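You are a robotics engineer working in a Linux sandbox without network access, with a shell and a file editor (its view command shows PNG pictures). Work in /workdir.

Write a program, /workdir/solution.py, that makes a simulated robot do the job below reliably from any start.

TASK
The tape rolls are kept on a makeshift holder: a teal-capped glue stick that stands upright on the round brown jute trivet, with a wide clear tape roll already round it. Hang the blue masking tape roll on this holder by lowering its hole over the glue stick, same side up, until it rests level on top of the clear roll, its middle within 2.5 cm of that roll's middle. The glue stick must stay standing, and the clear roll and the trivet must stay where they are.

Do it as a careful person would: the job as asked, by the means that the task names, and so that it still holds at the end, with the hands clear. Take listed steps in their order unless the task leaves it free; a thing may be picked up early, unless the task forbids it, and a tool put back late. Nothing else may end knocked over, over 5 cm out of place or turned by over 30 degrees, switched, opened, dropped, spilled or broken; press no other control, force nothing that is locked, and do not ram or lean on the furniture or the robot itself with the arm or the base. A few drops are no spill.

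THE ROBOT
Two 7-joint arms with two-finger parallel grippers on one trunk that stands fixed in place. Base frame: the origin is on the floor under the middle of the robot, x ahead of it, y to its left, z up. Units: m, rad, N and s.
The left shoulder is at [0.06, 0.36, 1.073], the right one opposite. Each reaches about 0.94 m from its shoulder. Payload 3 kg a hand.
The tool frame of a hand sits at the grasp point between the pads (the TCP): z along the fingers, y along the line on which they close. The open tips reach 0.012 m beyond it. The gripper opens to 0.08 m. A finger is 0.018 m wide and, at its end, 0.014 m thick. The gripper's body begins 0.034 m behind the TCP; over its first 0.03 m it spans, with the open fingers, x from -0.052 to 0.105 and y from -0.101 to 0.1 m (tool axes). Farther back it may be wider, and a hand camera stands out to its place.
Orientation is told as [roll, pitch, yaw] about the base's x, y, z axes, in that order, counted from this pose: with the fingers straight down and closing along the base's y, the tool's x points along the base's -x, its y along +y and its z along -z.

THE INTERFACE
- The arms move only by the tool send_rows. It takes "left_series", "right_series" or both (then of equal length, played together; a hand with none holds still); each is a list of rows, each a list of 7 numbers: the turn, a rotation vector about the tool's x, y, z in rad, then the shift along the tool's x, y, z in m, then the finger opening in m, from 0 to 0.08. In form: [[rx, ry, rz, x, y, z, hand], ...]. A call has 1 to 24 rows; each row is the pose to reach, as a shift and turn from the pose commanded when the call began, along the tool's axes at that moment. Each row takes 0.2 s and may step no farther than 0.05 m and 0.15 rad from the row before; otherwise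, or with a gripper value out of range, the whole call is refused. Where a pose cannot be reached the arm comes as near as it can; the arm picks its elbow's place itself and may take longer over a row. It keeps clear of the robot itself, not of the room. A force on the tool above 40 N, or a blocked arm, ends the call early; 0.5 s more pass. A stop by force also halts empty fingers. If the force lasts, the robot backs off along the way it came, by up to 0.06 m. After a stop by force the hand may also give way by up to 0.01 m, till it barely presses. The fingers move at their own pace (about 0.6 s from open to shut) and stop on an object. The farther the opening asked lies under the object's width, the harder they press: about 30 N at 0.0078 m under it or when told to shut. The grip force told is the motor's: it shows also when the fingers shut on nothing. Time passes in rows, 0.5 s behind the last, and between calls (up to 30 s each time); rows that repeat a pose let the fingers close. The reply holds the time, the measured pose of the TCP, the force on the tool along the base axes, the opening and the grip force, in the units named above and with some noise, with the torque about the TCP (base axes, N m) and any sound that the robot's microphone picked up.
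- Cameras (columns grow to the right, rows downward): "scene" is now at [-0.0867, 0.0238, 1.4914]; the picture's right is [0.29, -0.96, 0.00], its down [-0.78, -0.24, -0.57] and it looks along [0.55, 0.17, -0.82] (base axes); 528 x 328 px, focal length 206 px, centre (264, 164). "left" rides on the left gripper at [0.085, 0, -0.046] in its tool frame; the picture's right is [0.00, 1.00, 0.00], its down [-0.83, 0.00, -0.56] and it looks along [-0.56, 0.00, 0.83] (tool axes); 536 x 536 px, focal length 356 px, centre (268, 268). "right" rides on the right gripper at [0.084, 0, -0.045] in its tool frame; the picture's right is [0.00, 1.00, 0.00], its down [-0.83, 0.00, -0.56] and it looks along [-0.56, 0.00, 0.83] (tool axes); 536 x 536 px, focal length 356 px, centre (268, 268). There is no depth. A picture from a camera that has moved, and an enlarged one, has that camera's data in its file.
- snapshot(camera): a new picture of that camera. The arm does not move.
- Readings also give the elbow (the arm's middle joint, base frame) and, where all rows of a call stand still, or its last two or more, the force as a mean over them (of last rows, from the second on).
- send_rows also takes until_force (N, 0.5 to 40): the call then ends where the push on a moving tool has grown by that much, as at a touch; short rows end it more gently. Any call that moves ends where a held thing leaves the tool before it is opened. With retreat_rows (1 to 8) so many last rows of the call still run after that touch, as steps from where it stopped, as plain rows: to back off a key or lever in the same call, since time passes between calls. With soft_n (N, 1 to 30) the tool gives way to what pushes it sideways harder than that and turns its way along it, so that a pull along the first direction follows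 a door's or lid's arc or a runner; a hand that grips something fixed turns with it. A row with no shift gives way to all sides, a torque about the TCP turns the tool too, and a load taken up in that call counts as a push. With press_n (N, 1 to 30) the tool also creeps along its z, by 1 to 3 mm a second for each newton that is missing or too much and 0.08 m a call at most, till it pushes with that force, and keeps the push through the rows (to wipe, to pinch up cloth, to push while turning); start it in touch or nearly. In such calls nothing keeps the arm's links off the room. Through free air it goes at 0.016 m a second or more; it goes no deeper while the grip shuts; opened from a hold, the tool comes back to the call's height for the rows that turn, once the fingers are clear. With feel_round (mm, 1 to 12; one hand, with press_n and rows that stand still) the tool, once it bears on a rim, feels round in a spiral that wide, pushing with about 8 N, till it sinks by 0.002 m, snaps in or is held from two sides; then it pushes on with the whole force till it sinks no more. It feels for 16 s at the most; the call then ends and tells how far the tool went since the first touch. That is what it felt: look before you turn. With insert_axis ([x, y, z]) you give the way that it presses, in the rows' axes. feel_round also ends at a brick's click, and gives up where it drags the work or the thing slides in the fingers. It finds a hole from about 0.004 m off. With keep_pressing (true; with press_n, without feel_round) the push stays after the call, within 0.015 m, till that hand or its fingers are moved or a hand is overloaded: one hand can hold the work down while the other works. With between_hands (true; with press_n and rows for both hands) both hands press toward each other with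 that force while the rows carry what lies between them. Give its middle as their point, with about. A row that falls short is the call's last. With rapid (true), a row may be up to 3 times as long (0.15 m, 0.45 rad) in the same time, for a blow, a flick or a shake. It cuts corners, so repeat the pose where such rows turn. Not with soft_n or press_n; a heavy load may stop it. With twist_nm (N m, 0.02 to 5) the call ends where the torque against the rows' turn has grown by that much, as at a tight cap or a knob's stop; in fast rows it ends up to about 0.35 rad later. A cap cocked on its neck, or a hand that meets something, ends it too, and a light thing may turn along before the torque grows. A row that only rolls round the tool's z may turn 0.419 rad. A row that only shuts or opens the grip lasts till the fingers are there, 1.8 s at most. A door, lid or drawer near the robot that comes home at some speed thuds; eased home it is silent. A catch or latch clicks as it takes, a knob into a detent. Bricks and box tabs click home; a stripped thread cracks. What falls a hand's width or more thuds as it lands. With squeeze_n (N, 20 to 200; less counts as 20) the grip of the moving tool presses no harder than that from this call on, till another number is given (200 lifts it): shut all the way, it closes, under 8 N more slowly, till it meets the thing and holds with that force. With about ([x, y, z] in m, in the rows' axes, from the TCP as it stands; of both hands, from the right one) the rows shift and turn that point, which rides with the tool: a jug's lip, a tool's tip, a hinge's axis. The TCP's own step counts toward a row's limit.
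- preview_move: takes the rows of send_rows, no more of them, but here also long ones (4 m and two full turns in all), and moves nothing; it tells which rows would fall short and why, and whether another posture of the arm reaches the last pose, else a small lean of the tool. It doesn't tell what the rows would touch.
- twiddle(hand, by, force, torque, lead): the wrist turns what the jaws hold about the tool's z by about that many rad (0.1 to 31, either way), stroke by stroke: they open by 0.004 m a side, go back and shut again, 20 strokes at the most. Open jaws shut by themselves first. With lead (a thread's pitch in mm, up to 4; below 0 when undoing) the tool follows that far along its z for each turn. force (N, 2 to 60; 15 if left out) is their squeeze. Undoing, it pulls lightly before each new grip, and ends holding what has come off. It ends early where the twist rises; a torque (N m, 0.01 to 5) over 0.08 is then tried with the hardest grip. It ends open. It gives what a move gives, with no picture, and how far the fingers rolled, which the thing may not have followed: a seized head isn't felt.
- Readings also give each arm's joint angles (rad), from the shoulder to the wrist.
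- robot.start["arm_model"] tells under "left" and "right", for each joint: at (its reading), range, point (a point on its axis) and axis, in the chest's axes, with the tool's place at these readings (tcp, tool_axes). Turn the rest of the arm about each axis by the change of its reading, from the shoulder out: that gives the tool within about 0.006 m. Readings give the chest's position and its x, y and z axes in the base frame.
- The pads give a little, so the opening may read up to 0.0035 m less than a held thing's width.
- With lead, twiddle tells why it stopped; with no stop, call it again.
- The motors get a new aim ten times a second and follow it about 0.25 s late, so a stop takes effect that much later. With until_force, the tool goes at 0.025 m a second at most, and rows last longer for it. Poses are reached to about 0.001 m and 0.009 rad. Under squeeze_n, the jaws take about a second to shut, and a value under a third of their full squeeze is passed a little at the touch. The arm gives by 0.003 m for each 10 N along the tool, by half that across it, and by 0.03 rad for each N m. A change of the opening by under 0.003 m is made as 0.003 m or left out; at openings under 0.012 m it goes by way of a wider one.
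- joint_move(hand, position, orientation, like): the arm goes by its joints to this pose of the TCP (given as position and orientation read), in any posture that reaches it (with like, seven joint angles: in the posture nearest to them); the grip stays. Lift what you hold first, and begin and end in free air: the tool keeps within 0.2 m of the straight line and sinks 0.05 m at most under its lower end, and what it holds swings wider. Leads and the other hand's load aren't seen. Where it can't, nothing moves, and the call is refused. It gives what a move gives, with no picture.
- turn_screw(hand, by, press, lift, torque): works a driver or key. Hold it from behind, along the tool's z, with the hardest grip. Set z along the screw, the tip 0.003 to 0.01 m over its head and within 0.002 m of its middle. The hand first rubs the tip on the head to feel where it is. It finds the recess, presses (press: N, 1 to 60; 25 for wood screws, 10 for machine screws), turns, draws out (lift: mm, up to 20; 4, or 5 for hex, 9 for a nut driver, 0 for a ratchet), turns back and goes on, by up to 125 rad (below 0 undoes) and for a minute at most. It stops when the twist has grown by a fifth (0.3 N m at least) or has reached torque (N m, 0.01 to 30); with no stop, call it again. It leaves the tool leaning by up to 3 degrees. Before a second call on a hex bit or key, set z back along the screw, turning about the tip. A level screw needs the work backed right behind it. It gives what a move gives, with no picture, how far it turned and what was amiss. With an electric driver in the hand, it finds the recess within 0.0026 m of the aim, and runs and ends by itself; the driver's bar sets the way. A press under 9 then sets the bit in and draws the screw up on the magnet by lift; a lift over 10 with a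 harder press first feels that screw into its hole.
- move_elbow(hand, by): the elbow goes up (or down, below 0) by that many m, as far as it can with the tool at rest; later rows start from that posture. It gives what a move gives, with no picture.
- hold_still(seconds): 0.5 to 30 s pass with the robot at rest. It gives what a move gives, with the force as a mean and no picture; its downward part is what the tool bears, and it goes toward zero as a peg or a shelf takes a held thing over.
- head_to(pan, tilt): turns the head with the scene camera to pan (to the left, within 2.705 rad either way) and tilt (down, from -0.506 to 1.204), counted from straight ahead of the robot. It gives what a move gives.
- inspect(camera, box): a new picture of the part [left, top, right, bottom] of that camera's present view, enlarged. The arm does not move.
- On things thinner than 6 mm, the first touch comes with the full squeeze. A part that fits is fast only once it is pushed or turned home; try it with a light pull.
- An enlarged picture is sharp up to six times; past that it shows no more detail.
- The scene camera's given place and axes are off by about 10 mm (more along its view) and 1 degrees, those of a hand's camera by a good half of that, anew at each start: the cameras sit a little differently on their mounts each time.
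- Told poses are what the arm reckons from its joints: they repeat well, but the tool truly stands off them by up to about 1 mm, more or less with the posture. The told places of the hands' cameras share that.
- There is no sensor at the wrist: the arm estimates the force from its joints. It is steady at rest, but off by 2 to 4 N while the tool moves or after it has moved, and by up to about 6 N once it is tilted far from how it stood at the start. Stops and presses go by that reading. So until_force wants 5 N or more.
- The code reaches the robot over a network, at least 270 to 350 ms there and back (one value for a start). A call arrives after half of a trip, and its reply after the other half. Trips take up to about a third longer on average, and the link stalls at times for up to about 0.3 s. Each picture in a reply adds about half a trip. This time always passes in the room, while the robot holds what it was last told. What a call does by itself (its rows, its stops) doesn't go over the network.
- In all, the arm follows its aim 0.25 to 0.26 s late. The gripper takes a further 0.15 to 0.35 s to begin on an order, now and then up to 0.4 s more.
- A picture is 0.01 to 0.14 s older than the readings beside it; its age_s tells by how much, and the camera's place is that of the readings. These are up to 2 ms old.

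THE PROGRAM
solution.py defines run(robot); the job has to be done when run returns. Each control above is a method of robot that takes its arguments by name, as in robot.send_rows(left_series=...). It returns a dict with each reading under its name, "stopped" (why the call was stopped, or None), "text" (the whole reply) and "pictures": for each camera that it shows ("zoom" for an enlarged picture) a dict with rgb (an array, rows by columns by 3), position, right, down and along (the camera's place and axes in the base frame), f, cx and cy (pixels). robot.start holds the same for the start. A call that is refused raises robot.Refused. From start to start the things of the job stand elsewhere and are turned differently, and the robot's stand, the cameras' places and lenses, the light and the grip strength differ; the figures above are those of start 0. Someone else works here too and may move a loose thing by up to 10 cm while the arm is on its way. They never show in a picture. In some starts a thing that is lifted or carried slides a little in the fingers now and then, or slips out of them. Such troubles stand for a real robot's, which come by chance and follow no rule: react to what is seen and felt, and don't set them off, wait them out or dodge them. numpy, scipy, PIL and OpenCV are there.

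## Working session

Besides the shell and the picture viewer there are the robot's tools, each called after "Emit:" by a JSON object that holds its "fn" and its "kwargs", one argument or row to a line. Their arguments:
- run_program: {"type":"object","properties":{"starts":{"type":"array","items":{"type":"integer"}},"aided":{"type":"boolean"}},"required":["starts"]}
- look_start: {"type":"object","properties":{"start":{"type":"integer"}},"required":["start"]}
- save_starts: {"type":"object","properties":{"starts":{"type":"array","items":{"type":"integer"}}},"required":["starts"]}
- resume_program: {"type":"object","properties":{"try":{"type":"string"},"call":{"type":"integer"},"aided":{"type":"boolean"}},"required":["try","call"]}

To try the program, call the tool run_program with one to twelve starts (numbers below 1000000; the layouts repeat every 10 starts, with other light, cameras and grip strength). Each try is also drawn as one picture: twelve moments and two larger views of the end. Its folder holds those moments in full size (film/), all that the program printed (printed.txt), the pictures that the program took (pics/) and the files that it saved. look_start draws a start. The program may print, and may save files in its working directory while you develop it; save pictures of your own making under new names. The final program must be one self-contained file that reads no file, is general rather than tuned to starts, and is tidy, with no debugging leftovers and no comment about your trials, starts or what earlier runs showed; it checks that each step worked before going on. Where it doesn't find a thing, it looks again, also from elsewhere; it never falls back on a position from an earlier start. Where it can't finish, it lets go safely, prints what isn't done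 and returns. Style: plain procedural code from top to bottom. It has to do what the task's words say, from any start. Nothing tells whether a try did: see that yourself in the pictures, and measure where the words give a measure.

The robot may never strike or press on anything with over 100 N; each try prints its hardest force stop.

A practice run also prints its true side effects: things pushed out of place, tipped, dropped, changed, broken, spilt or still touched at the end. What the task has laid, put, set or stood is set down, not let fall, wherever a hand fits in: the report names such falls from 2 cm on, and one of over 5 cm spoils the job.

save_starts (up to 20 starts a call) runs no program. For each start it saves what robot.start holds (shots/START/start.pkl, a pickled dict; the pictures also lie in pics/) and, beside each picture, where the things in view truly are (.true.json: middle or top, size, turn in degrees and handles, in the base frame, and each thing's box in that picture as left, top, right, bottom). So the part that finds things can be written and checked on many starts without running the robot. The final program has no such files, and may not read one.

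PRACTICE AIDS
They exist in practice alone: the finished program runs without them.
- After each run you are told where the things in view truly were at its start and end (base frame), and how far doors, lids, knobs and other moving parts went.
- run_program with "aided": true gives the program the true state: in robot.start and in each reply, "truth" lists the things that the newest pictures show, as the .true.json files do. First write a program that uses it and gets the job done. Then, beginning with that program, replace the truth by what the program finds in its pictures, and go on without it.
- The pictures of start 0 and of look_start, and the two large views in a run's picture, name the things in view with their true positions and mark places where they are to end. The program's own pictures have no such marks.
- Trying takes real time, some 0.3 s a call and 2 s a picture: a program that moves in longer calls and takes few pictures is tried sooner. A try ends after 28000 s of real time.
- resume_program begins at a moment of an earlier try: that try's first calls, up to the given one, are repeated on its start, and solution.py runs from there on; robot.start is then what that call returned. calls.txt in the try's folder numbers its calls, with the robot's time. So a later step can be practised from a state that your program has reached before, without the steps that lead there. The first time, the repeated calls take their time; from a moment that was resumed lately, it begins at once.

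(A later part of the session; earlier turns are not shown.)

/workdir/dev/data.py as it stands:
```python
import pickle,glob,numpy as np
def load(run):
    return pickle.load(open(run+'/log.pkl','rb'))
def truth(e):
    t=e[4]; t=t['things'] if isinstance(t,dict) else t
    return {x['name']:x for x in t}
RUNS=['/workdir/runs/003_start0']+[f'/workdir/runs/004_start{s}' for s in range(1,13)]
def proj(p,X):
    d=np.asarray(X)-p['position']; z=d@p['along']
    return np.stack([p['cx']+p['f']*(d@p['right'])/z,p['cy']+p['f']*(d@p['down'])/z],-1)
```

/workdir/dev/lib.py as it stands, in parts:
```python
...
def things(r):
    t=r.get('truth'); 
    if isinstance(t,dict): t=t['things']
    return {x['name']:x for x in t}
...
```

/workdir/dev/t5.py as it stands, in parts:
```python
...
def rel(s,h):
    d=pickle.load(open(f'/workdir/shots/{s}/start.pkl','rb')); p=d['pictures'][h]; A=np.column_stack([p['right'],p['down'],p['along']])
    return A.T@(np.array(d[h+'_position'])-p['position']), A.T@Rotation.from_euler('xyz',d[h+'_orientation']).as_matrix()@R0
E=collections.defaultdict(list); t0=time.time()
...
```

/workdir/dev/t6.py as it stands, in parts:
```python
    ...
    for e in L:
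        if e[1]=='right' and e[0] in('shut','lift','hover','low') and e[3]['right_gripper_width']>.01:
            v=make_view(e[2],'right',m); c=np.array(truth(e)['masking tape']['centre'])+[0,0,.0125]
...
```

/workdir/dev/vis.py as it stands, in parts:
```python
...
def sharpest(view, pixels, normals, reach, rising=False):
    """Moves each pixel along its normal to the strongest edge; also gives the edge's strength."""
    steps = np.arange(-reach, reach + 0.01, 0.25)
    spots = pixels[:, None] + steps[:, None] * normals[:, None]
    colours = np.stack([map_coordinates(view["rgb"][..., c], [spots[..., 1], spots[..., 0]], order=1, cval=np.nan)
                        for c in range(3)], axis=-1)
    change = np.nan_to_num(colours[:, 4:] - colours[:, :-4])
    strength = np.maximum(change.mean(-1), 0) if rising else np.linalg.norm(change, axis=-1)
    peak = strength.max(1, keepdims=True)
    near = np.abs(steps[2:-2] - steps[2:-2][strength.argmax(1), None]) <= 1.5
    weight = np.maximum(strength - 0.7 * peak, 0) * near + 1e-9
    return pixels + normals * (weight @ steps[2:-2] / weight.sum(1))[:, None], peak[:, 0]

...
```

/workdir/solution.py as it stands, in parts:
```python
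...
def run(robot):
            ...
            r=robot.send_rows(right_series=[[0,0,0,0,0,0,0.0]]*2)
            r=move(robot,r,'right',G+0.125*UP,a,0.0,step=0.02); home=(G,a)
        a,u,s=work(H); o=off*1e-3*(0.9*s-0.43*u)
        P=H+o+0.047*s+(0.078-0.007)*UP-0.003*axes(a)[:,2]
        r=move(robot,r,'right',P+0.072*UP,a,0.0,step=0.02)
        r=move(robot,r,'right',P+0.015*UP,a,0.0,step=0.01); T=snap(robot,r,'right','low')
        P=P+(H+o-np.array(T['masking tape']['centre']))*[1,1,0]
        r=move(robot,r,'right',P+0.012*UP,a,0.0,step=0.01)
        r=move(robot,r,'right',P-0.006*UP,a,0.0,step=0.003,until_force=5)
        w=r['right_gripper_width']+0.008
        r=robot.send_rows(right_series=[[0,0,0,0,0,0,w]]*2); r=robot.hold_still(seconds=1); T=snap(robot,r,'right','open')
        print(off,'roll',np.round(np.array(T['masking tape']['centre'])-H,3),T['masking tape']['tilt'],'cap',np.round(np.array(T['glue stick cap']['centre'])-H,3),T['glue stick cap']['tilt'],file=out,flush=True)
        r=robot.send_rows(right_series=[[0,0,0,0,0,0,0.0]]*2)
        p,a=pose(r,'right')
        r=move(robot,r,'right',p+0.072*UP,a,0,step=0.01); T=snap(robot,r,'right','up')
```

```bash
mkdir -p /workdir/dev && cd /workdir && cat > dev/src.py <<'E'
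"""Hangs the blue masking tape roll over the glue stick, on top of the clear roll.

The right hand pinches the roll's wall with leaning fingers, so that the gripper's body stays clear of the stick.
Its camera does all the measuring, by fitting the known shapes of the things to their outlines.
A roll is a pair: the middle of its top face and its normal. Lengths are in metres.
"""
import cv2
import numpy as np
from scipy.ndimage import map_coordinates
from scipy.optimize import least_squares
from scipy.spatial.transform import Rotation

UP = np.array([0.0, 0.0, 1.0])

# The things. Tops and edges are heights over the table.
ROLL_RADIUS, ROLL_CORE, ROLL_BORE, ROLL_HEIGHT = 0.056, 0.0412, 0.038, 0.025
CAP_RADIUS, CAP_HEIGHT, STICK_TOP = 0.0123, 0.036, 0.104
CLEAR_RADIUS, CLEAR_BORE, CLEAR_TOP = 0.042, 0.0372, 0.053
TRIVET_RADIUS, TRIVET_EDGE = 0.0663, 0.003

# The robot. The hand's boxes are middles and half sizes, the pad's corners are (x, z), all in the tool frame.
SHOULDER = np.array([0.06, -0.36, 1.073])
FINGERS_DOWN = np.diag([-1.0, 1.0, -1.0])
HAND_BOXES = [((0, 0, -0.046), (0.018, 0.102, 0.012)), ((0, 0, -0.088), (0.03, 0.102, 0.03)),
              ((-0.041, 0, -0.06), (0.012, 0.018, 0.018)), ((0, 0, -0.184), (0.066, 0.066, 0.066))]
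PAD_CORNERS, PAD_THICKNESS = [(0.0088, -0.0057), (0.0088, 0.0078), (0.0055, 0.012)], 0.0092
LEFT_PARKING = np.array([0.48, 0.42, 1.08])
LOOK_OUTS = np.array([[0.64, -0.06, 1.02], [0.64, -0.26, 1.04], [0.62, 0.12, 1.04],
                      [0.52, -0.06, 1.04], [0.72, -0.1, 1.1]])

# The job.
ATTEMPTS = 10
PICK_OPENING, RELEASE_OPENING = 0.04, 0.027
GRIP_DEPTH = 0.005      # of the TCP under the roll's top face
SIDESTEP = 0.009        # of the roll from the clear roll's middle: room for a finger between roll and stick
TRAVEL_HEIGHT = 0.15    # of the TCP over the table: a held roll passes over the stick


class GiveUp(Exception):
    """The job cannot be finished; the text tells why."""


# ---------------------------------------------------------------- geometry

def unit(vectors):
    return vectors / np.linalg.norm(vectors, axis=-1, keepdims=True)


def tilt(normal):
    return np.degrees(np.arccos(min(normal[2], 1.0)))


def apart(a, b):
    """Level distance."""
    return np.linalg.norm((a - b)[..., :2], axis=-1)


def circle(centre, radius, count):
    turn = np.linspace(0, 2 * np.pi, count, endpoint=False)
    return centre + radius * np.c_[np.cos(turn), np.sin(turn), np.zeros(count)]


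def grid(step, *spans):
    return np.stack(np.meshgrid(*(np.arange(-span, span + 1e-6, step) for span in spans)), -1).reshape(-1, 3)


def axes_of(angles):
    return Rotation.from_euler("xyz", angles).as_matrix() @ FINGERS_DOWN


def angles_of(axes):
    """Roll, pitch and yaw, with the yaw inside the range through which the right wrist turns."""
    roll, pitch, yaw = Rotation.from_matrix(axes @ FINGERS_DOWN).as_euler("xyz")
    return np.array([roll, pitch, (yaw + 1.75) % (2 * np.pi) - 1.75])


def leaning_axes(place, normal=UP, turn=0.0):
    """Tool axes with the fingers at 45 degrees to the normal, pointing away from the shoulder. Their y points right."""
    ahead = Rotation.from_rotvec((turn - 0.14) * UP).apply((place - SHOULDER) * [1, 1, 0])
    right = unit(np.cross(ahead, normal))
    ahead = np.cross(normal, right)
    return np.column_stack([unit(ahead + normal), right, unit(ahead - normal)])


def hand_points(opening):
    """Points that outline the hand, in the tool frame."""
    along = np.linspace(-0.034, 0.012, 24)
    widths = np.interp(along, [-0.023, 0.0078, 0.012], [0.0105, 0.0088, 0.0055])
    backs = opening / 2 + np.interp(along, [-0.023, 0.012], [0.026, 0.0145])
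    fingers = [np.c_[x * widths, y * backs, along] for x in (-1, 0, 1) for y in (-1, 1)]
    return np.vstack(fingers + [middle + grid(0.006, *half) for middle, half in HAND_BOXES])


def gap(points, top, radius):
    """The least distance of the points from an upright cylinder."""
    return np.hypot(np.maximum(apart(points, top) - radius, 0), np.maximum(points[:, 2] - top[2], 0)).min()


# ---------------------------------------------------------------- pictures

def camera_axes(picture):
    return np.column_stack([picture["right"], picture["down"], picture["along"]])


def make_view(picture, mount):
    """A white-balanced picture with its camera. The mount is the camera's shift and turn from its given place."""
    rgb = picture["rgb"].astype(np.float32)
    some = rgb[::4, ::4].reshape(-1, 3)
    pale = some[(some.min(1) > np.maximum(90, 0.7 * some.max(1))) & (some.max(1) < 250)]
    white = np.median(pale, axis=0) if len(pale) > 200 else np.ones(3, np.float32)
    return {"rgb": cv2.GaussianBlur(rgb * white.mean() / white, (0, 0), 0.8), "mount": mount,
            "origin": np.array(picture["position"], float), "axes": camera_axes(picture),
            "f": picture["f"], "centre": np.array([picture["cx"], picture["cy"]]) - 0.5}


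def camera_pose(view):
    return (view["origin"] + view["axes"] @ view["mount"][:3],
            view["axes"] @ Rotation.from_rotvec(view["mount"][3:]).as_matrix())


def project(view, points):
    origin, axes = camera_pose(view)
    local = (points - origin) @ axes
    return view["centre"] + view["f"] * local[..., :2] / np.maximum(local[..., 2:], 1e-3)


def rays(view, pixels):
    origin, axes = camera_pose(view)
    return origin, np.c_[(pixels - view["centre"]) / view["f"], np.ones(len(pixels))] @ axes.T


def sharpest(view, pixels, normals, reach, rising=False):
    """Moves each pixel along its normal to the strongest edge; also gives the edge's strength."""
    steps = np.arange(-reach, reach + 0.01, 0.25)
    spots = pixels[:, None] + steps[:, None] * normals[:, None]
    colours = np.stack([map_coordinates(channel, [spots[..., 1], spots[..., 0]], order=1, cval=np.nan)
                        for channel in view["rgb"].transpose(2, 0, 1)], axis=-1)
    change, steps = np.nan_to_num(colours[:, 4:] - colours[:, :-4]), steps[2:-2]
    strength = np.maximum(change.mean(-1), 0) if rising else np.linalg.norm(change, axis=-1)
    peak = strength.max(1, keepdims=True)
    near = np.abs(steps - steps[strength.argmax(1), None]) <= 1.5
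    weight = np.maximum(strength - 0.7 * peak, 0) * near + 1e-9
    return pixels + normals * (weight @ steps / weight.sum(1))[:, None], peak[:, 0]


def outlines(view, colour):
    """The edge pixels of the largest blue or teal patches."""
    red, green, blue = np.log(view["rgb"] + 12).transpose(2, 0, 1)
    if colour == "blue":
        mask = (blue - red > 0.33) & (blue - green > 0.2)
    else:
        mask = (green - red > 0.25) & (blue - green > -0.25) & (blue - green < 0.1)
    mask = cv2.morphologyEx(mask.astype(np.uint8), cv2.MORPH_OPEN, np.ones((3, 3), np.uint8))
    _, labels, stats, _ = cv2.connectedComponentsWithStats(cv2.dilate(mask, np.ones((7, 7), np.uint8)))
    dy, dx = np.gradient(cv2.GaussianBlur(mask.astype(np.float32), (0, 0), 1.5))
    found = []
    for label in 1 + np.argsort(-stats[1:, cv2.CC_STAT_AREA])[:4]:
        patch = mask * (labels == label)
        if patch.sum() < 120:
            continue
        edge = np.vstack(cv2.findContours(patch, cv2.RETR_LIST, cv2.CHAIN_APPROX_NONE)[0])[:, 0]
        edge = edge[(edge > 4).all(1) & (edge < np.array(mask.shape[::-1]) - 5).all(1)]
        edge = edge[::1 + len(edge) // 300]
        if len(edge) >= 30:
            normals = -unit(np.c_[dx[edge[:, 1], edge[:, 0]], dy[edge[:, 1], edge[:, 0]]] + 1e-9)
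            found.append(sharpest(view, edge + 0.5 * normals, normals, 3)[0])
    return found


def best_shift(view, points, normals, shifts):
    """The shift of a dark thing's edge points at which the picture brightens most along their normals."""
    pixels = project(view, points + shifts[:, None])
    inner, outer = (map_coordinates(view["rgb"].mean(-1), (pixels + side * normals).T[::-1], order=1, cval=np.nan)
                    for side in (-2, 2))
    return shifts[np.nan_to_num(np.clip(outer - inner, -20, 40)).sum(0).argmax()]


def circle_edge(view, centre, radius):
    """The edge pixels of a level circle, darker inside, that lies near the centre given."""
    ring = circle(centre, radius, 120)
    pixels = project(view, ring)
    normals = unit(np.roll(pixels, -1, 0) - np.roll(pixels, 1, 0))[:, ::-1] * [-1, 1]
    ring = ring + best_shift(view, ring, normals, grid(0.001, 0.015, 0.015, 0))
    pixels, strength = sharpest(view, project(view, ring), normals, 4, rising=True)
    return pixels[strength > 10]


# ---------------------------------------------------------------- fitting shapes

def fit(misses, start, scales, spread=np.inf):
    """Makes the pixel misses small, heeding ever fewer outliers. The spread holds each value near zero."""
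    for scale in scales:
        def errors(x):
            miss = misses(x)
            return np.r_[np.sign(miss) * np.sqrt(np.log1p((miss / scale) ** 2)), x / spread]
        start = least_squares(errors, start, x_scale=0.01, max_nfev=40, ftol=1e-5).x
    return start


def cylinder_miss(view, pixels, top, radius, height=0.0, normal=UP):
    """How far, in pixels, each pixel lies outside the outline of a cylinder."""
    origin, ray = rays(view, pixels)
    sink = np.minimum(ray @ normal, -1e-3)
    flat = ray - np.outer(ray @ normal, normal)
    above = (origin - top) @ normal
    aside = origin - top - above * normal
    depth = np.clip(-(flat @ aside) / ((flat ** 2).sum(1) + 1e-12), -above / sink, -(above + height) / sink)
    spoke = aside + depth[:, None] * flat
    slant = np.hypot(sink, (unit(spoke) * ray).sum(1))
    return (np.linalg.norm(spoke, axis=1) - radius) * -sink / slant * view["f"] / np.maximum(depth, 0.02)


def cap_miss(view, pixels, top):
    return cylinder_miss(view, pixels, top, CAP_RADIUS, CAP_HEIGHT)


def roll_miss(view, pixels, top, slope=(0.0, 0.0)):
    normal = unit(np.r_[slope, 1.0])
    outer = cylinder_miss(view, pixels, top, ROLL_RADIUS, ROLL_HEIGHT, normal)
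    inner = cylinder_miss(view, pixels, top, ROLL_CORE, 0.0, normal)
    return np.where(np.abs(outer) < np.abs(inner), outer, inner)


def place_by_size(view, pixels, size):
    middle, radius = cv2.minEnclosingCircle(pixels.astype(np.float32))
    origin, ray = rays(view, np.array([middle]))
    return origin + ray[0] * view["f"] * size / (2 * radius)


def pad_outline(view, opening):
    """Points on the outlines of the finger pads, and the outlines' normals in the picture."""
    position, axes = view["tool"]
    points, normals = [], []
    for side in (-1, 1):
        corners = position + np.array([(sign * x, side * (opening / 2 + y), z) for x, z in PAD_CORNERS
                                       for sign in (-1, 1) for y in (0, PAD_THICKNESS)]) @ axes.T
        hull = corners[cv2.convexHull(project(view, corners).astype(np.float32), returnPoints=False)[:, 0]]
        for a, b in zip(hull, np.roll(hull, -1, 0)):
            edge = project(view, b) - project(view, a)
            count = int(np.linalg.norm(edge) / 3)
            points += [a + (k + 0.5) / count * (b - a) for k in range(count)]
            normals += [unit(edge)[::-1] * [1, -1]] * count
    return np.array(points), np.array(normals)


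def see_mount(view, opening):
    """How the camera sits on the hand, told by where the finger pads appear; None if they are not seen well."""
    points, normals = pad_outline(view, opening)
    shifts = (grid(0.001, 0.013, 0.013, 0.013) * [1, 1, 2]) @ view["axes"].T
    mount = np.r_[-best_shift(view, points[::3], normals[::3], shifts) @ view["axes"], 0, 0, 0]
    for reach in (6, 3):
        points, normals = pad_outline(dict(view, mount=mount), opening)
        pixels, strength = sharpest(view, project(dict(view, mount=mount), points), normals, reach, rising=True)

        def misses(x):
            return ((project(dict(view, mount=x), points) - pixels) * normals).sum(1)[strength > 8]
        mount = fit(misses, mount, (2, 0.7), np.array([1, 1, 1, 0.001, 0.001, 0.006]))
    return mount if np.sum(np.abs(misses(mount)) < 1) > 0.4 * len(points) else None


def see_roll(view, guess=None):
    """The blue roll, or None."""
    patches, spread = outlines(view, "blue"), np.array([np.inf, np.inf, np.inf, 0.2, 0.2])
    for pixels in patches:
        for top in ([] if guess is None else [guess]) + [place_by_size(view, pixels, 2.1 * ROLL_RADIUS)]:
            top = fit(lambda x: roll_miss(view, pixels, x), top, (10, 3))
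            pose = fit(lambda x: roll_miss(view, pixels, x[:3], x[3:]), np.r_[top, 0, 0], (3, 0.7), spread)
            if len(pixels) > 100 and np.mean(np.abs(roll_miss(view, pixels, pose[:3], pose[3:])) < 1.5) > 0.55:
                pose = fit(lambda x: roll_miss(view, np.vstack(patches), x[:3], x[3:]), pose, (0.7,), spread)
                return pose[:3], unit(np.r_[pose[3:], 1.0])
    return None


def see_holder(view):
    """The table's height and the middles of the cap's top, the clear roll's rim and the trivet's edge, or None."""
    heights = {"cap": STICK_TOP, "rim": CLEAR_TOP, "trivet": TRIVET_EDGE}

    def holder_at(x):
        return dict({name: np.r_[xy, x[6] + heights[name]] for name, xy in zip(heights, x[:6].reshape(3, 2))},
                    table=x[6])

    def misses(x):
        holder = holder_at(x)
        return [cap_miss(view, cap, holder["cap"]), cylinder_miss(view, rim, holder["rim"], CLEAR_BORE),
                cylinder_miss(view, trivet, holder["trivet"], TRIVET_RADIUS)]

    for cap in outlines(view, "teal"):
        top = fit(lambda x: cap_miss(view, cap, x), place_by_size(view, cap, CAP_HEIGHT), (5, 0.7))
        if np.mean(np.abs(cap_miss(view, cap, top)) < 1.5) < 0.5:
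            continue
        places = np.r_[top[:2], top[:2], top[:2], top[2] - STICK_TOP]
        for _ in range(2):
            rim = circle_edge(view, holder_at(places)["rim"], CLEAR_BORE)
            trivet = circle_edge(view, holder_at(places)["trivet"], TRIVET_RADIUS)
            places = fit(lambda x: np.concatenate(misses(x)), places, (3, 0.7))
        if min(np.sum(np.abs(miss) < 1) for miss in misses(places)) >= 40:
            return holder_at(places)
    return None


def cap_in_place(view, holder):
    """Whether the stick is seen standing where the holder has it. Takes a slight shift over into the holder."""
    for cap in outlines(view, "teal"):
        top = holder["cap"] + np.r_[fit(lambda x: cap_miss(view, cap, holder["cap"] + np.r_[x, 0]),
                                        np.zeros(2), (5, 0.7)), 0]
        if apart(top, holder["cap"]) < 0.01 and np.mean(np.abs(cap_miss(view, cap, top)) < 1.5) > 0.35:
            holder["cap"] = top
            return True
    return False


# ---------------------------------------------------------------- the arm

def hand_pose(arm, hand="right"):
    return np.array(arm["now"][hand + "_position"], float), axes_of(arm["now"][hand + "_orientation"])


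def rows_to(arm, position, axes, step, hand="right"):
    here, frame = hand_pose(arm, hand)
    first, last = angles_of(frame), angles_of(axes)
    count = int(max(np.linalg.norm(position - here) / step, np.abs(last - first).sum() / 0.14)) + 1
    return [np.r_[Rotation.from_matrix(frame.T @ axes_of(first + share * (last - first))).as_rotvec(),
                  share * (position - here) @ frame, arm["opening"]].tolist()
            for share in np.arange(1, count + 1) / count]


def move(arm, position, axes, step=0.035, hand="right", **stops):
    """Moves a hand along a straight line and tells whether it got there."""
    for _ in range(4):
        rows = rows_to(arm, position, axes, step, hand)
        arm["now"] = arm["robot"].send_rows(**{hand + "_series": rows[:24]}, **stops)
        if arm["now"]["stopped"] or len(rows) <= 24:
            break
    return not arm["now"]["stopped"] and np.linalg.norm(hand_pose(arm, hand)[0] - position) < 0.006


def in_reach(arm, position, axes):
    rows = rows_to(arm, position, axes, 0.035)
    return "fall short" not in arm["robot"].preview_move(right_series=rows[::-1][::1 + len(rows) // 24][::-1])["text"]


def grip(arm, opening):
    arm["opening"] = opening
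    arm["now"] = arm["robot"].send_rows(right_series=[[0, 0, 0, 0, 0, 0, opening]] * 2)


def holding(arm):
    return arm["opening"] == 0 and arm["now"]["right_gripper_width"] > 0.01


def rise(arm):
    """Goes straight up to the height at which nothing of the job is in the way."""
    position, axes = hand_pose(arm)
    lack = arm["travel height"] - position[2]
    return lack < 0.004 or move(arm, position + lack * UP, axes, step=0.02)


def look(arm):
    picture = arm["robot"].snapshot(camera="right")["pictures"]["right"]
    view = make_view(picture, arm["mount"])
    axes = view["axes"] @ arm["camera axes"].T
    return dict(view, tool=(view["origin"] - axes @ arm["camera place"], axes))


def look_from(arm, position, axes):
    if not (rise(arm) or rise(arm)):
        raise GiveUp("the hand cannot rise")
    move(arm, position, axes)
    return look(arm)


def look_at(arm, place, behind, aside, above):
    axes = leaning_axes(place)
    right = axes[:, 1]
    return look_from(arm, place - behind * np.cross(UP, right) + aside * right + above * UP, axes)


# ---------------------------------------------------------------- finding the things

def find_holder(arm, known):
    """Makes sure that the holder stands where it was last seen; otherwise searches for it and measures it."""
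    for aside in (0.02, 0.07) if known else ():
        if cap_in_place(look_at(arm, known["cap"], 0.13, aside, 0.07), known):
            return known
    for position in LOOK_OUTS:
        rough = see_holder(look_from(arm, position, leaning_axes(position)))
        for aside in (0.02, 0.07, -0.03) if rough else ():
            view = look_at(arm, rough["cap"], 0.13, aside, 0.07)
            if not arm["mount"].any():
                view["mount"] = see_mount(view, arm["now"]["right_gripper_width"])
            holder = None if view["mount"] is None else see_holder(view)
            if holder:
                arm["mount"], arm["travel height"] = view["mount"], holder["table"] + TRAVEL_HEIGHT
                return holder
    raise GiveUp("the glue stick is not seen standing in the clear roll on the trivet")


def on_table_or_holder(roll, holder):
    return roll is not None and 0.01 < roll[0][2] - holder["table"] < 0.13


def find_roll(arm, holder, near):
    """Measures the blue roll from right above it. Looks near the place given first, then all over the table."""
    for position in ([] if near is None else [None]) + list(LOOK_OUTS):
        roll = (near, UP) if position is None else see_roll(look_from(arm, position, leaning_axes(position)))
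        for _ in range(3):
            if not on_table_or_holder(roll, holder):
                break
            top = roll[0]
            roll = see_roll(look_at(arm, top, 0.03, 0.015, 0.13), top)
            if on_table_or_holder(roll, holder) and apart(roll[0], top) < 0.03:
                return roll
    raise GiveUp("the blue roll is not to be found")


def see_held(arm, view):
    """The roll as it is seen in the fingers, or None. Keeps its place in the tool frame."""
    position, axes = view["tool"]
    roll = see_roll(view, position + axes @ arm["held"][0]) if holding(arm) else None
    if roll is None or np.linalg.norm((roll[0] - position) @ axes - arm["held"][0]) > 0.03:
        return None
    arm["held"] = (roll[0] - position) @ axes, roll[1] @ axes
    return roll


# ---------------------------------------------------------------- the steps of the job

def choose_grasp(arm, roll, holder):
    """A pinch of the roll's wall that the arm reaches and at which the hand touches neither table nor holder."""
    top, normal = roll
    outline = hand_points(PICK_OPENING)
    for opening, margin in ((PICK_OPENING, 0.005), (RELEASE_OPENING, 0.002)):
        outline = hand_points(opening)
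        for turn in (0.0, -0.4, 0.4, -0.8, -1.2, 0.7):
            for side in (1, -1):
                axes = leaning_axes(top, normal, turn)
                position = (top + side * (ROLL_RADIUS + ROLL_BORE) / 2 * axes[:, 1]
                            - 0.007 * normal - 0.003 * axes[:, 2])
                points = position + outline @ axes.T
                room = min(points[:, 2].min() - holder["table"], gap(points, holder["cap"], CAP_RADIUS),
                           gap(points, holder["rim"], CLEAR_RADIUS), gap(points, holder["trivet"], TRIVET_RADIUS))
                if room > margin and in_reach(arm, position, axes):
                    return position, axes, opening
    raise GiveUp("the hand cannot get at the blue roll")


def pick_up(arm, roll, holder):
    """Takes the roll by its wall and lifts it, unless it is seen to have moved or does not stay in the fingers."""
    position, axes, arm["opening"] = choose_grasp(arm, roll, holder)
    if not move(arm, position + 0.135 * UP, axes):
        return False
    for height, manner in ((0.04, {}), (0.0, {"step": 0.01, "until_force": 8})):
        seen = see_roll(look(arm), roll[0]) if move(arm, position + height * UP, axes, **manner) else None
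        if seen is None or apart(seen[0], roll[0]) > 0.005:
            return False
    grip(arm, 0.0)
    arm["held"] = (roll[0] - position) @ axes, roll[1] @ axes
    return holding(arm) and rise(arm) and see_held(arm, look(arm)) is not None


def level_pose(arm, top):
    """The tool pose that holds the roll level, with the middle of its top face at the point given."""
    axes = leaning_axes(top)
    axes = Rotation.from_rotvec(np.cross(axes @ arm["held"][1], UP)).as_matrix() @ axes
    return top - axes @ arm["held"][0], axes


def choose_seat(arm, holder):
    """The place on the clear roll that leaves most room between the opened hand and the stick; None if too little."""
    outline = hand_points(RELEASE_OPENING)
    seats = circle(holder["rim"] + ROLL_HEIGHT * UP, SIDESTEP, 72)
    poses = [level_pose(arm, seat) for seat in seats]
    room = [gap(position + outline @ axes.T, holder["cap"], CAP_RADIUS) for position, axes in poses]
    return seats[np.argmax(room)] if max(room) > 0.002 else None


def line_up(arm, holder, height):
    """Brings the roll to a height over its seat until it is seen there, with the stick in place. Gives the seat."""
    seat = choose_seat(arm, holder)
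    for _ in range(4):
        if seat is None or not move(arm, *level_pose(arm, seat + height * UP), step=0.02):
            break
        view = look(arm)
        roll = see_held(arm, view)
        if roll is None or not cap_in_place(view, holder):
            break
        seat = choose_seat(arm, holder)
        if seat is not None and np.linalg.norm(roll[0] - seat - height * UP) < 0.003 and tilt(roll[1]) < 3:
            return seat
    return None


def set_down(arm, top):
    """Lowers the roll until it is felt and seen to rest with its top face at the point given, then lets go."""
    for overshoot in (0.006, 0.008, 0.01):
        move(arm, *level_pose(arm, top - overshoot * UP), step=0.003, until_force=5)
        roll = see_held(arm, look(arm))
        if roll is None:
            return
        if arm["now"]["stopped"] and roll[0][2] - top[2] < 0.004:
            grip(arm, RELEASE_OPENING)
            return


def put_back(arm, holder):
    """Lays the held roll on the table where it lay before, but well off the holder, to take it anew."""
    top = arm["resting place"]
    top = top + max(0.16 - apart(top, holder["trivet"]), 0) * unit((top - holder["trivet"]) * [1, 1, 0])
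    position, axes = level_pose(arm, top)
    if rise(arm) and move(arm, np.r_[position[:2], arm["travel height"]], axes):
        if move(arm, position + 0.025 * UP, axes):
            set_down(arm, top)


def hangs_well(roll, holder):
    top, normal = roll
    return apart(top, holder["rim"]) < 0.02 and abs(top[2] - ROLL_HEIGHT - holder["rim"][2]) < 0.006 and tilt(normal) < 5


def hang_roll(arm):
    if not move(arm, LEFT_PARKING, hand_pose(arm, "left")[1], hand="left"):
        raise GiveUp("the left hand cannot get out of the way")
    holder = near = None
    for attempt in range(ATTEMPTS + 1):
        holder = arm["holder"] = find_holder(arm, holder)
        if holding(arm):
            put_back(arm, holder)
            near = arm["resting place"]
            continue
        roll = find_roll(arm, holder, near)
        near = roll[0]
        if hangs_well(roll, holder):
            return
        if near[2] - holder["table"] < ROLL_HEIGHT + 0.01 or "resting place" not in arm:
            arm["resting place"] = np.r_[near[:2], holder["table"] + ROLL_HEIGHT]
        if attempt < ATTEMPTS and pick_up(arm, roll, holder):
            over_stick = arm["travel height"] + GRIP_DEPTH - holder["rim"][2] - ROLL_HEIGHT
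            seat = None if line_up(arm, holder, over_stick) is None else line_up(arm, holder, 0.014)
            if seat is not None:
                set_down(arm, seat)
                near = seat
    raise GiveUp(f"it did not stay there in {ATTEMPTS} attempts")


def run(robot):
    picture = robot.start["pictures"]["right"]
    arm = {"robot": robot, "now": robot.start, "opening": 0.08, "mount": np.zeros(6), "travel height": 0.0}
    position, axes = hand_pose(arm)
    arm["camera place"], arm["camera axes"] = (picture["position"] - position) @ axes, axes.T @ camera_axes(picture)
    try:
        hang_roll(arm)
        print("Done: the blue roll rests level on the clear roll, round the standing glue stick.")
    except (GiveUp, robot.Refused) as reason:
        print(f"Not done: the blue roll is not known to hang on the holder: {reason}.")
    if holding(arm):
        put_back(arm, arm["holder"])
    if rise(arm):
        move(arm, LOOK_OUTS[0], leaning_axes(LOOK_OUTS[0]))
E
cat > dev/t7.py <<'E'
from data import *; import src as S, time
np.set_printoptions(linewidth=220,suppress=True,precision=1)
def view_of(e,mount,cam):
    v=S.make_view(e[2],mount); axes=v['axes']@cam[1].T
    return dict(v,tool=(v['origin']-axes@cam[0],axes))
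for s,run in enumerate(RUNS):
    L=[e for e in load(run) if e[1]=='right']; st=pickle.load(open(f'/workdir/shots/{s}/start.pkl','rb'))
    p=st['pictures']['right']; ax=S.axes_of(st['right_orientation']); cam=((p['position']-np.array(st['right_position']))@ax,ax.T@S.camera_axes(p))
    e=[e for e in L if e[0]=='v3']; e=e[0] if e else L[0]
    T=truth(e); H=np.array(T['wide tape roll']['centre']); t=time.time()
    m=S.see_mount(view_of(e,np.zeros(6),cam),e[3]['right_gripper_width']); 
    line=f'{s} dm {(m-pickle.load(open(run+"/pad.pkl","rb")))[:3]*1e3}'
    r0=S.see_holder(view_of(L[0],np.zeros(6),cam)); line+=' rough %s'%((r0['cap']-[*H[:2],.864])*1e3 if r0 else None)
    h=S.see_holder(view_of(e,m,cam)); line+=' cap %s rim %s'%((h['cap']-[*H[:2],.864])*1e3,(h['rim']-H)[:2]*1e3)
    for e in L:
        if e[0] in('hover','low','touch','end'):
            hh=dict(h); ok=S.cap_in_place(view_of(e,m,cam),hh); line+=f' {e[0]} {ok} {(hh["cap"]-H)[:2]*1e3}'
    worst=0;none=[]
    for e in L:
        if 'masking tape' not in truth(e): continue
        c=np.array(truth(e)['masking tape']['centre'])+[0,0,.0125]
        r=S.see_roll(view_of(e,m,cam),None if e[0] in('v1','v2','v3','lost') else c+[.004,-.004,.003])
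        if r is None: none.append(e[0])
        elif np.linalg.norm(r[0]-c)>.003 or S.tilt(r[1])>3: none.append((e[0],np.round((r[0]-c)*1e3).tolist(),round(S.tilt(r[1]))))
    print(line,none,round(time.time()-t))
E
cd dev && python3 t7.py
```

```text
0 dm [ 0.7  0.6 -0.6] rough [  7.2  -3.8 -13.5] cap [-1.2 -2.1  0.8] rim [-0.5 -1.2] hover True [ 0.1 -1.6] low True [ 0.4 -2.1] touch False [-1.2 -2.1] end True [-0.2 -1.6] [] 1
1 dm [-1.4  0.2 -0.3] rough [-3.4  5.7 -5. ] cap [-3.2 -0.1 -2.6] rim [-2.7  0.2] hover True [-2.3  1.6] low True [-2.2  2.3] touch False [-3.2 -0.1] end True [-1.7  1.1] [('shut', [-2.0, 2.0, -2.0], 1), ('lift', [-2.0, 2.0, -2.0], 2), ('hover', [-2.0, 2.0, -2.0], 2), ('low', [-2.0, 2.0, -2.0], 2), ('touch', [-2.0, 2.0, -2.0], 1)] 1
2 dm [-0.8 -0.6 -0.4] rough [-0.7 -1.   0.8] cap [-1.2  0.3 -0.9] rim [-0.9  1.1] hover True [-0.4  1.2] low False [-1.2  0.3] touch False [-1.2  0.3] end True [-0.6  1.5] [('v1', [3.0, -1.0, 1.0], 1), ('v2', [2.0, 3.0, 0.0], 2)] 1
3 dm [-1.2  0.2  0.1] rough [ 2.3 -3.4  3.8] cap [-1.4 -1.1 -0.6] rim [-1.1 -0.5] hover True [-0.6 -0.3] low False [-1.4 -1.1] touch False [-1.4 -1.1] end True [-0.9 -0.1] [] 1
4 dm [-0.2 -1.1 -0.5] rough [-1.3  1.8 -1.3] cap [ 0.  -0.3  0.4] rim [0.9 0.6] hover True [0.6 0.1] low False [ 0.  -0.3] touch False [ 0.  -0.3] end True [0.6 1. ] [] 1
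5 dm [0.8 1.1 0.2] rough [12.1 -3.4 -8.7] cap [-1.2 -1.8  1.3] rim [-0.4 -0.6] hover True [-0.5 -1.2] low True [-0.2 -1.8] touch False [-1.2 -1.8] end True [-1.3 -0.8] [] 1
6 dm [ 0.   1.5 -1. ] rough [  7.    4.  -11.3] cap [-0.4 -2.4 -0. ] rim [ 0.5 -1.4] hover True [-0.9 -0.7] low True [-0.7 -0.8] touch False [-0.4 -2.4] end True [-0.7 -0.8] [] 1
7 dm [ 0.3 -1.4 -0.2] rough [ 2.  -0.6  1.8] cap [ 2.2 -0.6  3.3] rim [2.7 0.9] hover True [ 2.9 -0.4] low False [ 2.2 -0.6] touch False [ 2.2 -0.6] end True [2.  0.7] [('v2', [2.0, -3.0, 1.0], 0), ('end', [2.0, 1.0, 2.0], 1)] 1
8 dm [ 1.8 -0.6 -0.4] rough [ 3.9 -6.9 -0.1] cap [-0.2 -0.8  1.6] rim [ 0.9 -0. ] hover True [ 1.4 -1.3] low False [-0.2 -0.8] touch False [-0.2 -0.8] end True [ 0.5 -0.2] [('down', [1.0, -1.0, 3.0], 3), ('hover', [1.0, -1.0, 3.0], 2), ('low', [0.0, -1.0, 3.0], 2), ('touch', [0.0, -1.0, 3.0], 2)] 1
9 dm [0.2 1.1 0.1] rough [-11.    4.9  -3.6] cap [ 0.2 -1.9  1.1] rim [ 1.4 -1.2] hover True [ 0.3 -1.4] low False [ 0.2 -1.9] touch False [ 0.2 -1.9] end True [ 0.5 -0.5] [('v3', [2.0, -1.0, 3.0], 1)] 1
10 dm [-0.8  1.5  0.3] rough [-4.6 -2.5  7. ] cap [-2.  -1.2 -3.1] rim [-1.2 -0.7] hover True [-1.8 -0.5] low False [-2.  -1.2] touch False [-2.  -1.2] end True [-1.5  0.1] [] 1
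11 dm [ 0.3 -1.  -0.3] rough [ 2.9 -0.7 -9.4] cap [ 1.5 -0.7  2.3] rim [2.3 0.2] hover True [ 1.9 -0.6] low True [ 2.3 -1.5] touch False [ 1.5 -0.7] end True [1.3 0.1] [] 1
12 dm [-0.3 -1.   0.6] rough [-3.7  1.3  4. ] cap [1.4 0.3 2.4] rim [2.3 1.6] hover True [ 2.3 -0.1] low False [1.4 0.3] touch True [-1.3  4.1] end True [1.6 1.2] [] 1
```

```bash
cd /workdir/dev; grep -l pad.pkl *.py; cat t3.py t4.py | head -80; cat > t8.py <<'E'
from data import *; import src as S
from scipy.spatial.transform import Rotation as Rot
np.set_printoptions(linewidth=220,suppress=True,precision=2)
for s,run in enumerate(RUNS):
    L=[e for e in load(run) if e[1]=='right']; st=pickle.load(open(f'/workdir/shots/{s}/start.pkl','rb'))
    p=st['pictures']['right']; ax=S.axes_of(st['right_orientation']); cam=((p['position']-np.array(st['right_position']))@ax,ax.T@S.camera_axes(p))
    out=[]
    for e in L[:4]:
        p=e[2]; ax=S.axes_of(e[3]['right_orientation']); c=((p['position']-np.array(e[3]['right_position']))@ax,ax.T@S.camera_axes(p))
        out.append(((c[0]-cam[0])*1e3, Rot.from_matrix(cam[1].T@c[1]).magnitude()*1e3))
    print(s,cam[0]*1e3,*[f'{a} {b:.1f}' for a,b in out])
import cv2
ims=[]
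for s in (1,2,7,10):
    L=[e for e in load(RUNS[s]) if e[1]=='right' and e[0] in('hover','low','touch')][-3:]
    ims.append(np.vstack([cv2.resize(e[2]['rgb'],(340,340),interpolation=cv2.INTER_AREA)[:,:,::-1] for e in L]))
cv2.imwrite('/tmp/z.png',np.hstack(ims))
E
python3 t8.py
```

```text
t3.py
t6.py
t7.py
from data import *; import vis; from vis import *
import time
np.set_printoptions(linewidth=220,suppress=True)
R0=np.diag([-1.,1,-1])
def tp(r,h): return np.array(r[h+'_position']),Rotation.from_euler('xyz',r[h+'_orientation']).as_matrix()@R0,r[h+'_gripper_width']
D=[]
for run in RUNS:
    L=load(run); x=pickle.load(open(run+'/mount.pkl','rb')); line=run[-7:]+' mv '+str(np.round(x[:3]*1e3,1))
    for e in L:
        if e[1]=='right' and e[0] in('v2','v3','end'):
            v=make_view(e[2],'right',None); t=time.process_time()
            m,q=calibrate(v,*tp(e[3],'right')); line+=' | %s %s %.2f'%(e[0],np.round(m[:3]*1e3,1),q)
    print(line,np.round(np.degrees(m[3:]),2),'%.1fs'%(time.process_time()-t)); pickle.dump(m,open(run+'/pad.pkl','wb')); D.append(m[:3]-x[:3])
print(np.mean(D,0),np.std(D,0))
e=[e for e in L if e[0]=='end'][0]; v=make_view(e[2],'right',m); P,N=pad_points(v,*tp(e[3],'right'))
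im=cv2.resize(e[2]['rgb'],None,fx=3,fy=3,interpolation=cv2.INTER_CUBIC)
for u,n in zip(project(v,P),N): cv2.line(im,tuple(np.round((u+.5)*3-.5).astype(int)),tuple(np.round((u+.5+2*n)*3-.5).astype(int)),(255,0,0),1)
cv2.imwrite('/tmp/z.png',im[1100:1550,:,::-1])
from data import *; import vis; from vis import *
np.set_printoptions(linewidth=220,suppress=True)
R0=np.diag([-1.,1,-1])
def rel(s):
    d=pickle.load(open(f'/workdir/shots/{s}/start.pkl','rb')); p=d['pictures']['right']; A=np.column_stack([p['right'],p['down'],p['along']])
    return A.T@(np.array(d['right_position'])-p['position']), A.T@Rotation.from_euler('xyz',d['right_orientation']).as_matrix()@R0
V=[]
for s,run in enumerate(RUNS):
    o,Q=rel(s)
    if s<3: print(o,Q.ravel().round(4))
    for e in load(run):
        if e[1]=='right' and e[0] in('v3','end'):
            v=make_view(e[2],'right',None); V.append((v,v['origin']+v['axes']@o,v['axes']@Q,e[3]['right_gripper_width'],pickle.load(open(run+'/mount.pkl','rb'))))
for P in ([.0088,-.0057,.0088,.0088,.012,.0063,0,.0092],[.0088,-.0057,.0088,.0078,.012,.0055,0,.0092],[.0088,-.0057,.0088,.0074,.012,.0048,0,.0092],[.0087,-.0058,.0087,.0076,.012,.0052,0,.009],[.0087,-.0058,.0087,.008,.012,.005,0,.0088],[.0087,-.006,.0087,.0075,.012,.005,0,.0094]):
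    vis.PAD=np.array(P); R=[calibrate(*x[:4]) for x in V]; M=np.array([r[0][:3] for r in R]); D=M-np.array([x[4][:3] for x in V])
    print(P,'inl %.2f min %.2f'%(np.mean([r[1] for r in R]),np.min([r[1] for r in R])),'bias',(D.mean(0)*1e3).round(2),'repeat',(np.abs(M[::2]-M[1::2]).max(0)*1e3).round(2))
0 [ 84.5  -0.6 -45.2] [ 0.09 -0.24  0.77] 2.1 [0.79 1.39 0.07] 3.0 [-0.59  1.45  0.05] 3.7 [-0.55  1.67 -0.11] 1.9
1 [ 85.9    0.78 -47.3 ] [0.19 0.51 1.07] 2.7 [-0.99 -0.43 -0.37] 3.3 [ 0.11 -0.92  0.31] 3.3 [-0.02 -1.49 -0.24] 0.9
2 [ 85.45   0.5  -47.21] [ 0.05 -0.31 -0.49] 3.9 [ 0.36 -0.66 -0.26] 4.3 [ 0.93 -1.06 -0.54] 1.7 [ 0.24 -1.08 -0.27] 2.5
3 [ 85.9   0.6 -47.4] [ 0.4   0.24 -0.3 ] 4.3 [-0.34  0.01  0.27] 3.8 [-0.22 -1.    0.33] 3.4 [-0.55 -1.12 -0.11] 4.0
4 [ 85.1   0.1 -47.4] [-0.01 -0.04  0.47] 2.7 [ 0.57 -0.62 -0.3 ] 4.0 [1.02 0.04 0.58] 3.8 [ 0.41 -0.05  1.53] 3.2
5 [ 86.    -0.47 -46.9 ] [ 0.09 -0.09  0.57] 2.4 [0.29 0.9  0.47] 1.7 [-1.16  0.65 -0.51] 3.9 [-0.61  0.13 -0.42] 2.5
6 [ 86.8    0.23 -47.2 ] [-0.7   0.08  0.7 ] 2.2 [-0.7   0.48  0.  ] 4.6 [-1.38 -0.39 -0.08] 3.5 [-1.17 -0.29 -0.05] 1.8
7 [ 84.91  -0.07 -47.37] [0.39 0.   0.07] 2.3 [ 0.8  -0.24 -0.06] 6.1 [1.6  0.39 0.71] 1.8 [1.35 0.06 0.61] 0.8
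8 [ 85.5   -0.83 -47.3 ] [0.29 0.01 0.27] 2.5 [ 1.39  0.68 -0.43] 3.1 [0.07 2.24 0.58] 2.3 [ 0.11  1.73 -0.03] 1.4
9 [ 86.9  -0.1 -47. ] [-0.2   0.21 -0.2 ] 1.7 [-0.5  0.9 -0.4] 3.6 [-1.16  0.15 -0.56] 3.0 [-1.03 -0.06 -0.93] 5.7
10 [ 86.6    0.5  -47.43] [ 0.1  -0.62  0.  ] 3.2 [-0.3   0.27  0.13] 3.4 [-1.32 -0.31  0.25] 4.3 [-1.68 -1.18 -0.17] 4.3
11 [ 85.    0.  -47.5] [ 0.3 -0.1 -0. ] 0.8 [ 0.65 -0.26 -0.01] 1.7 [1.01 0.21 0.57] 0.8 [1.42 0.34 0.29] 0.9
12 [ 85.6   0.3 -47.5] [-0.5   0.51 -0.13] 4.2 [ 0.17 -0.86  0.17] 3.5 [0.68 0.1  0.84] 1.9 [ 0.45 -0.28  1.52] 1.8
```

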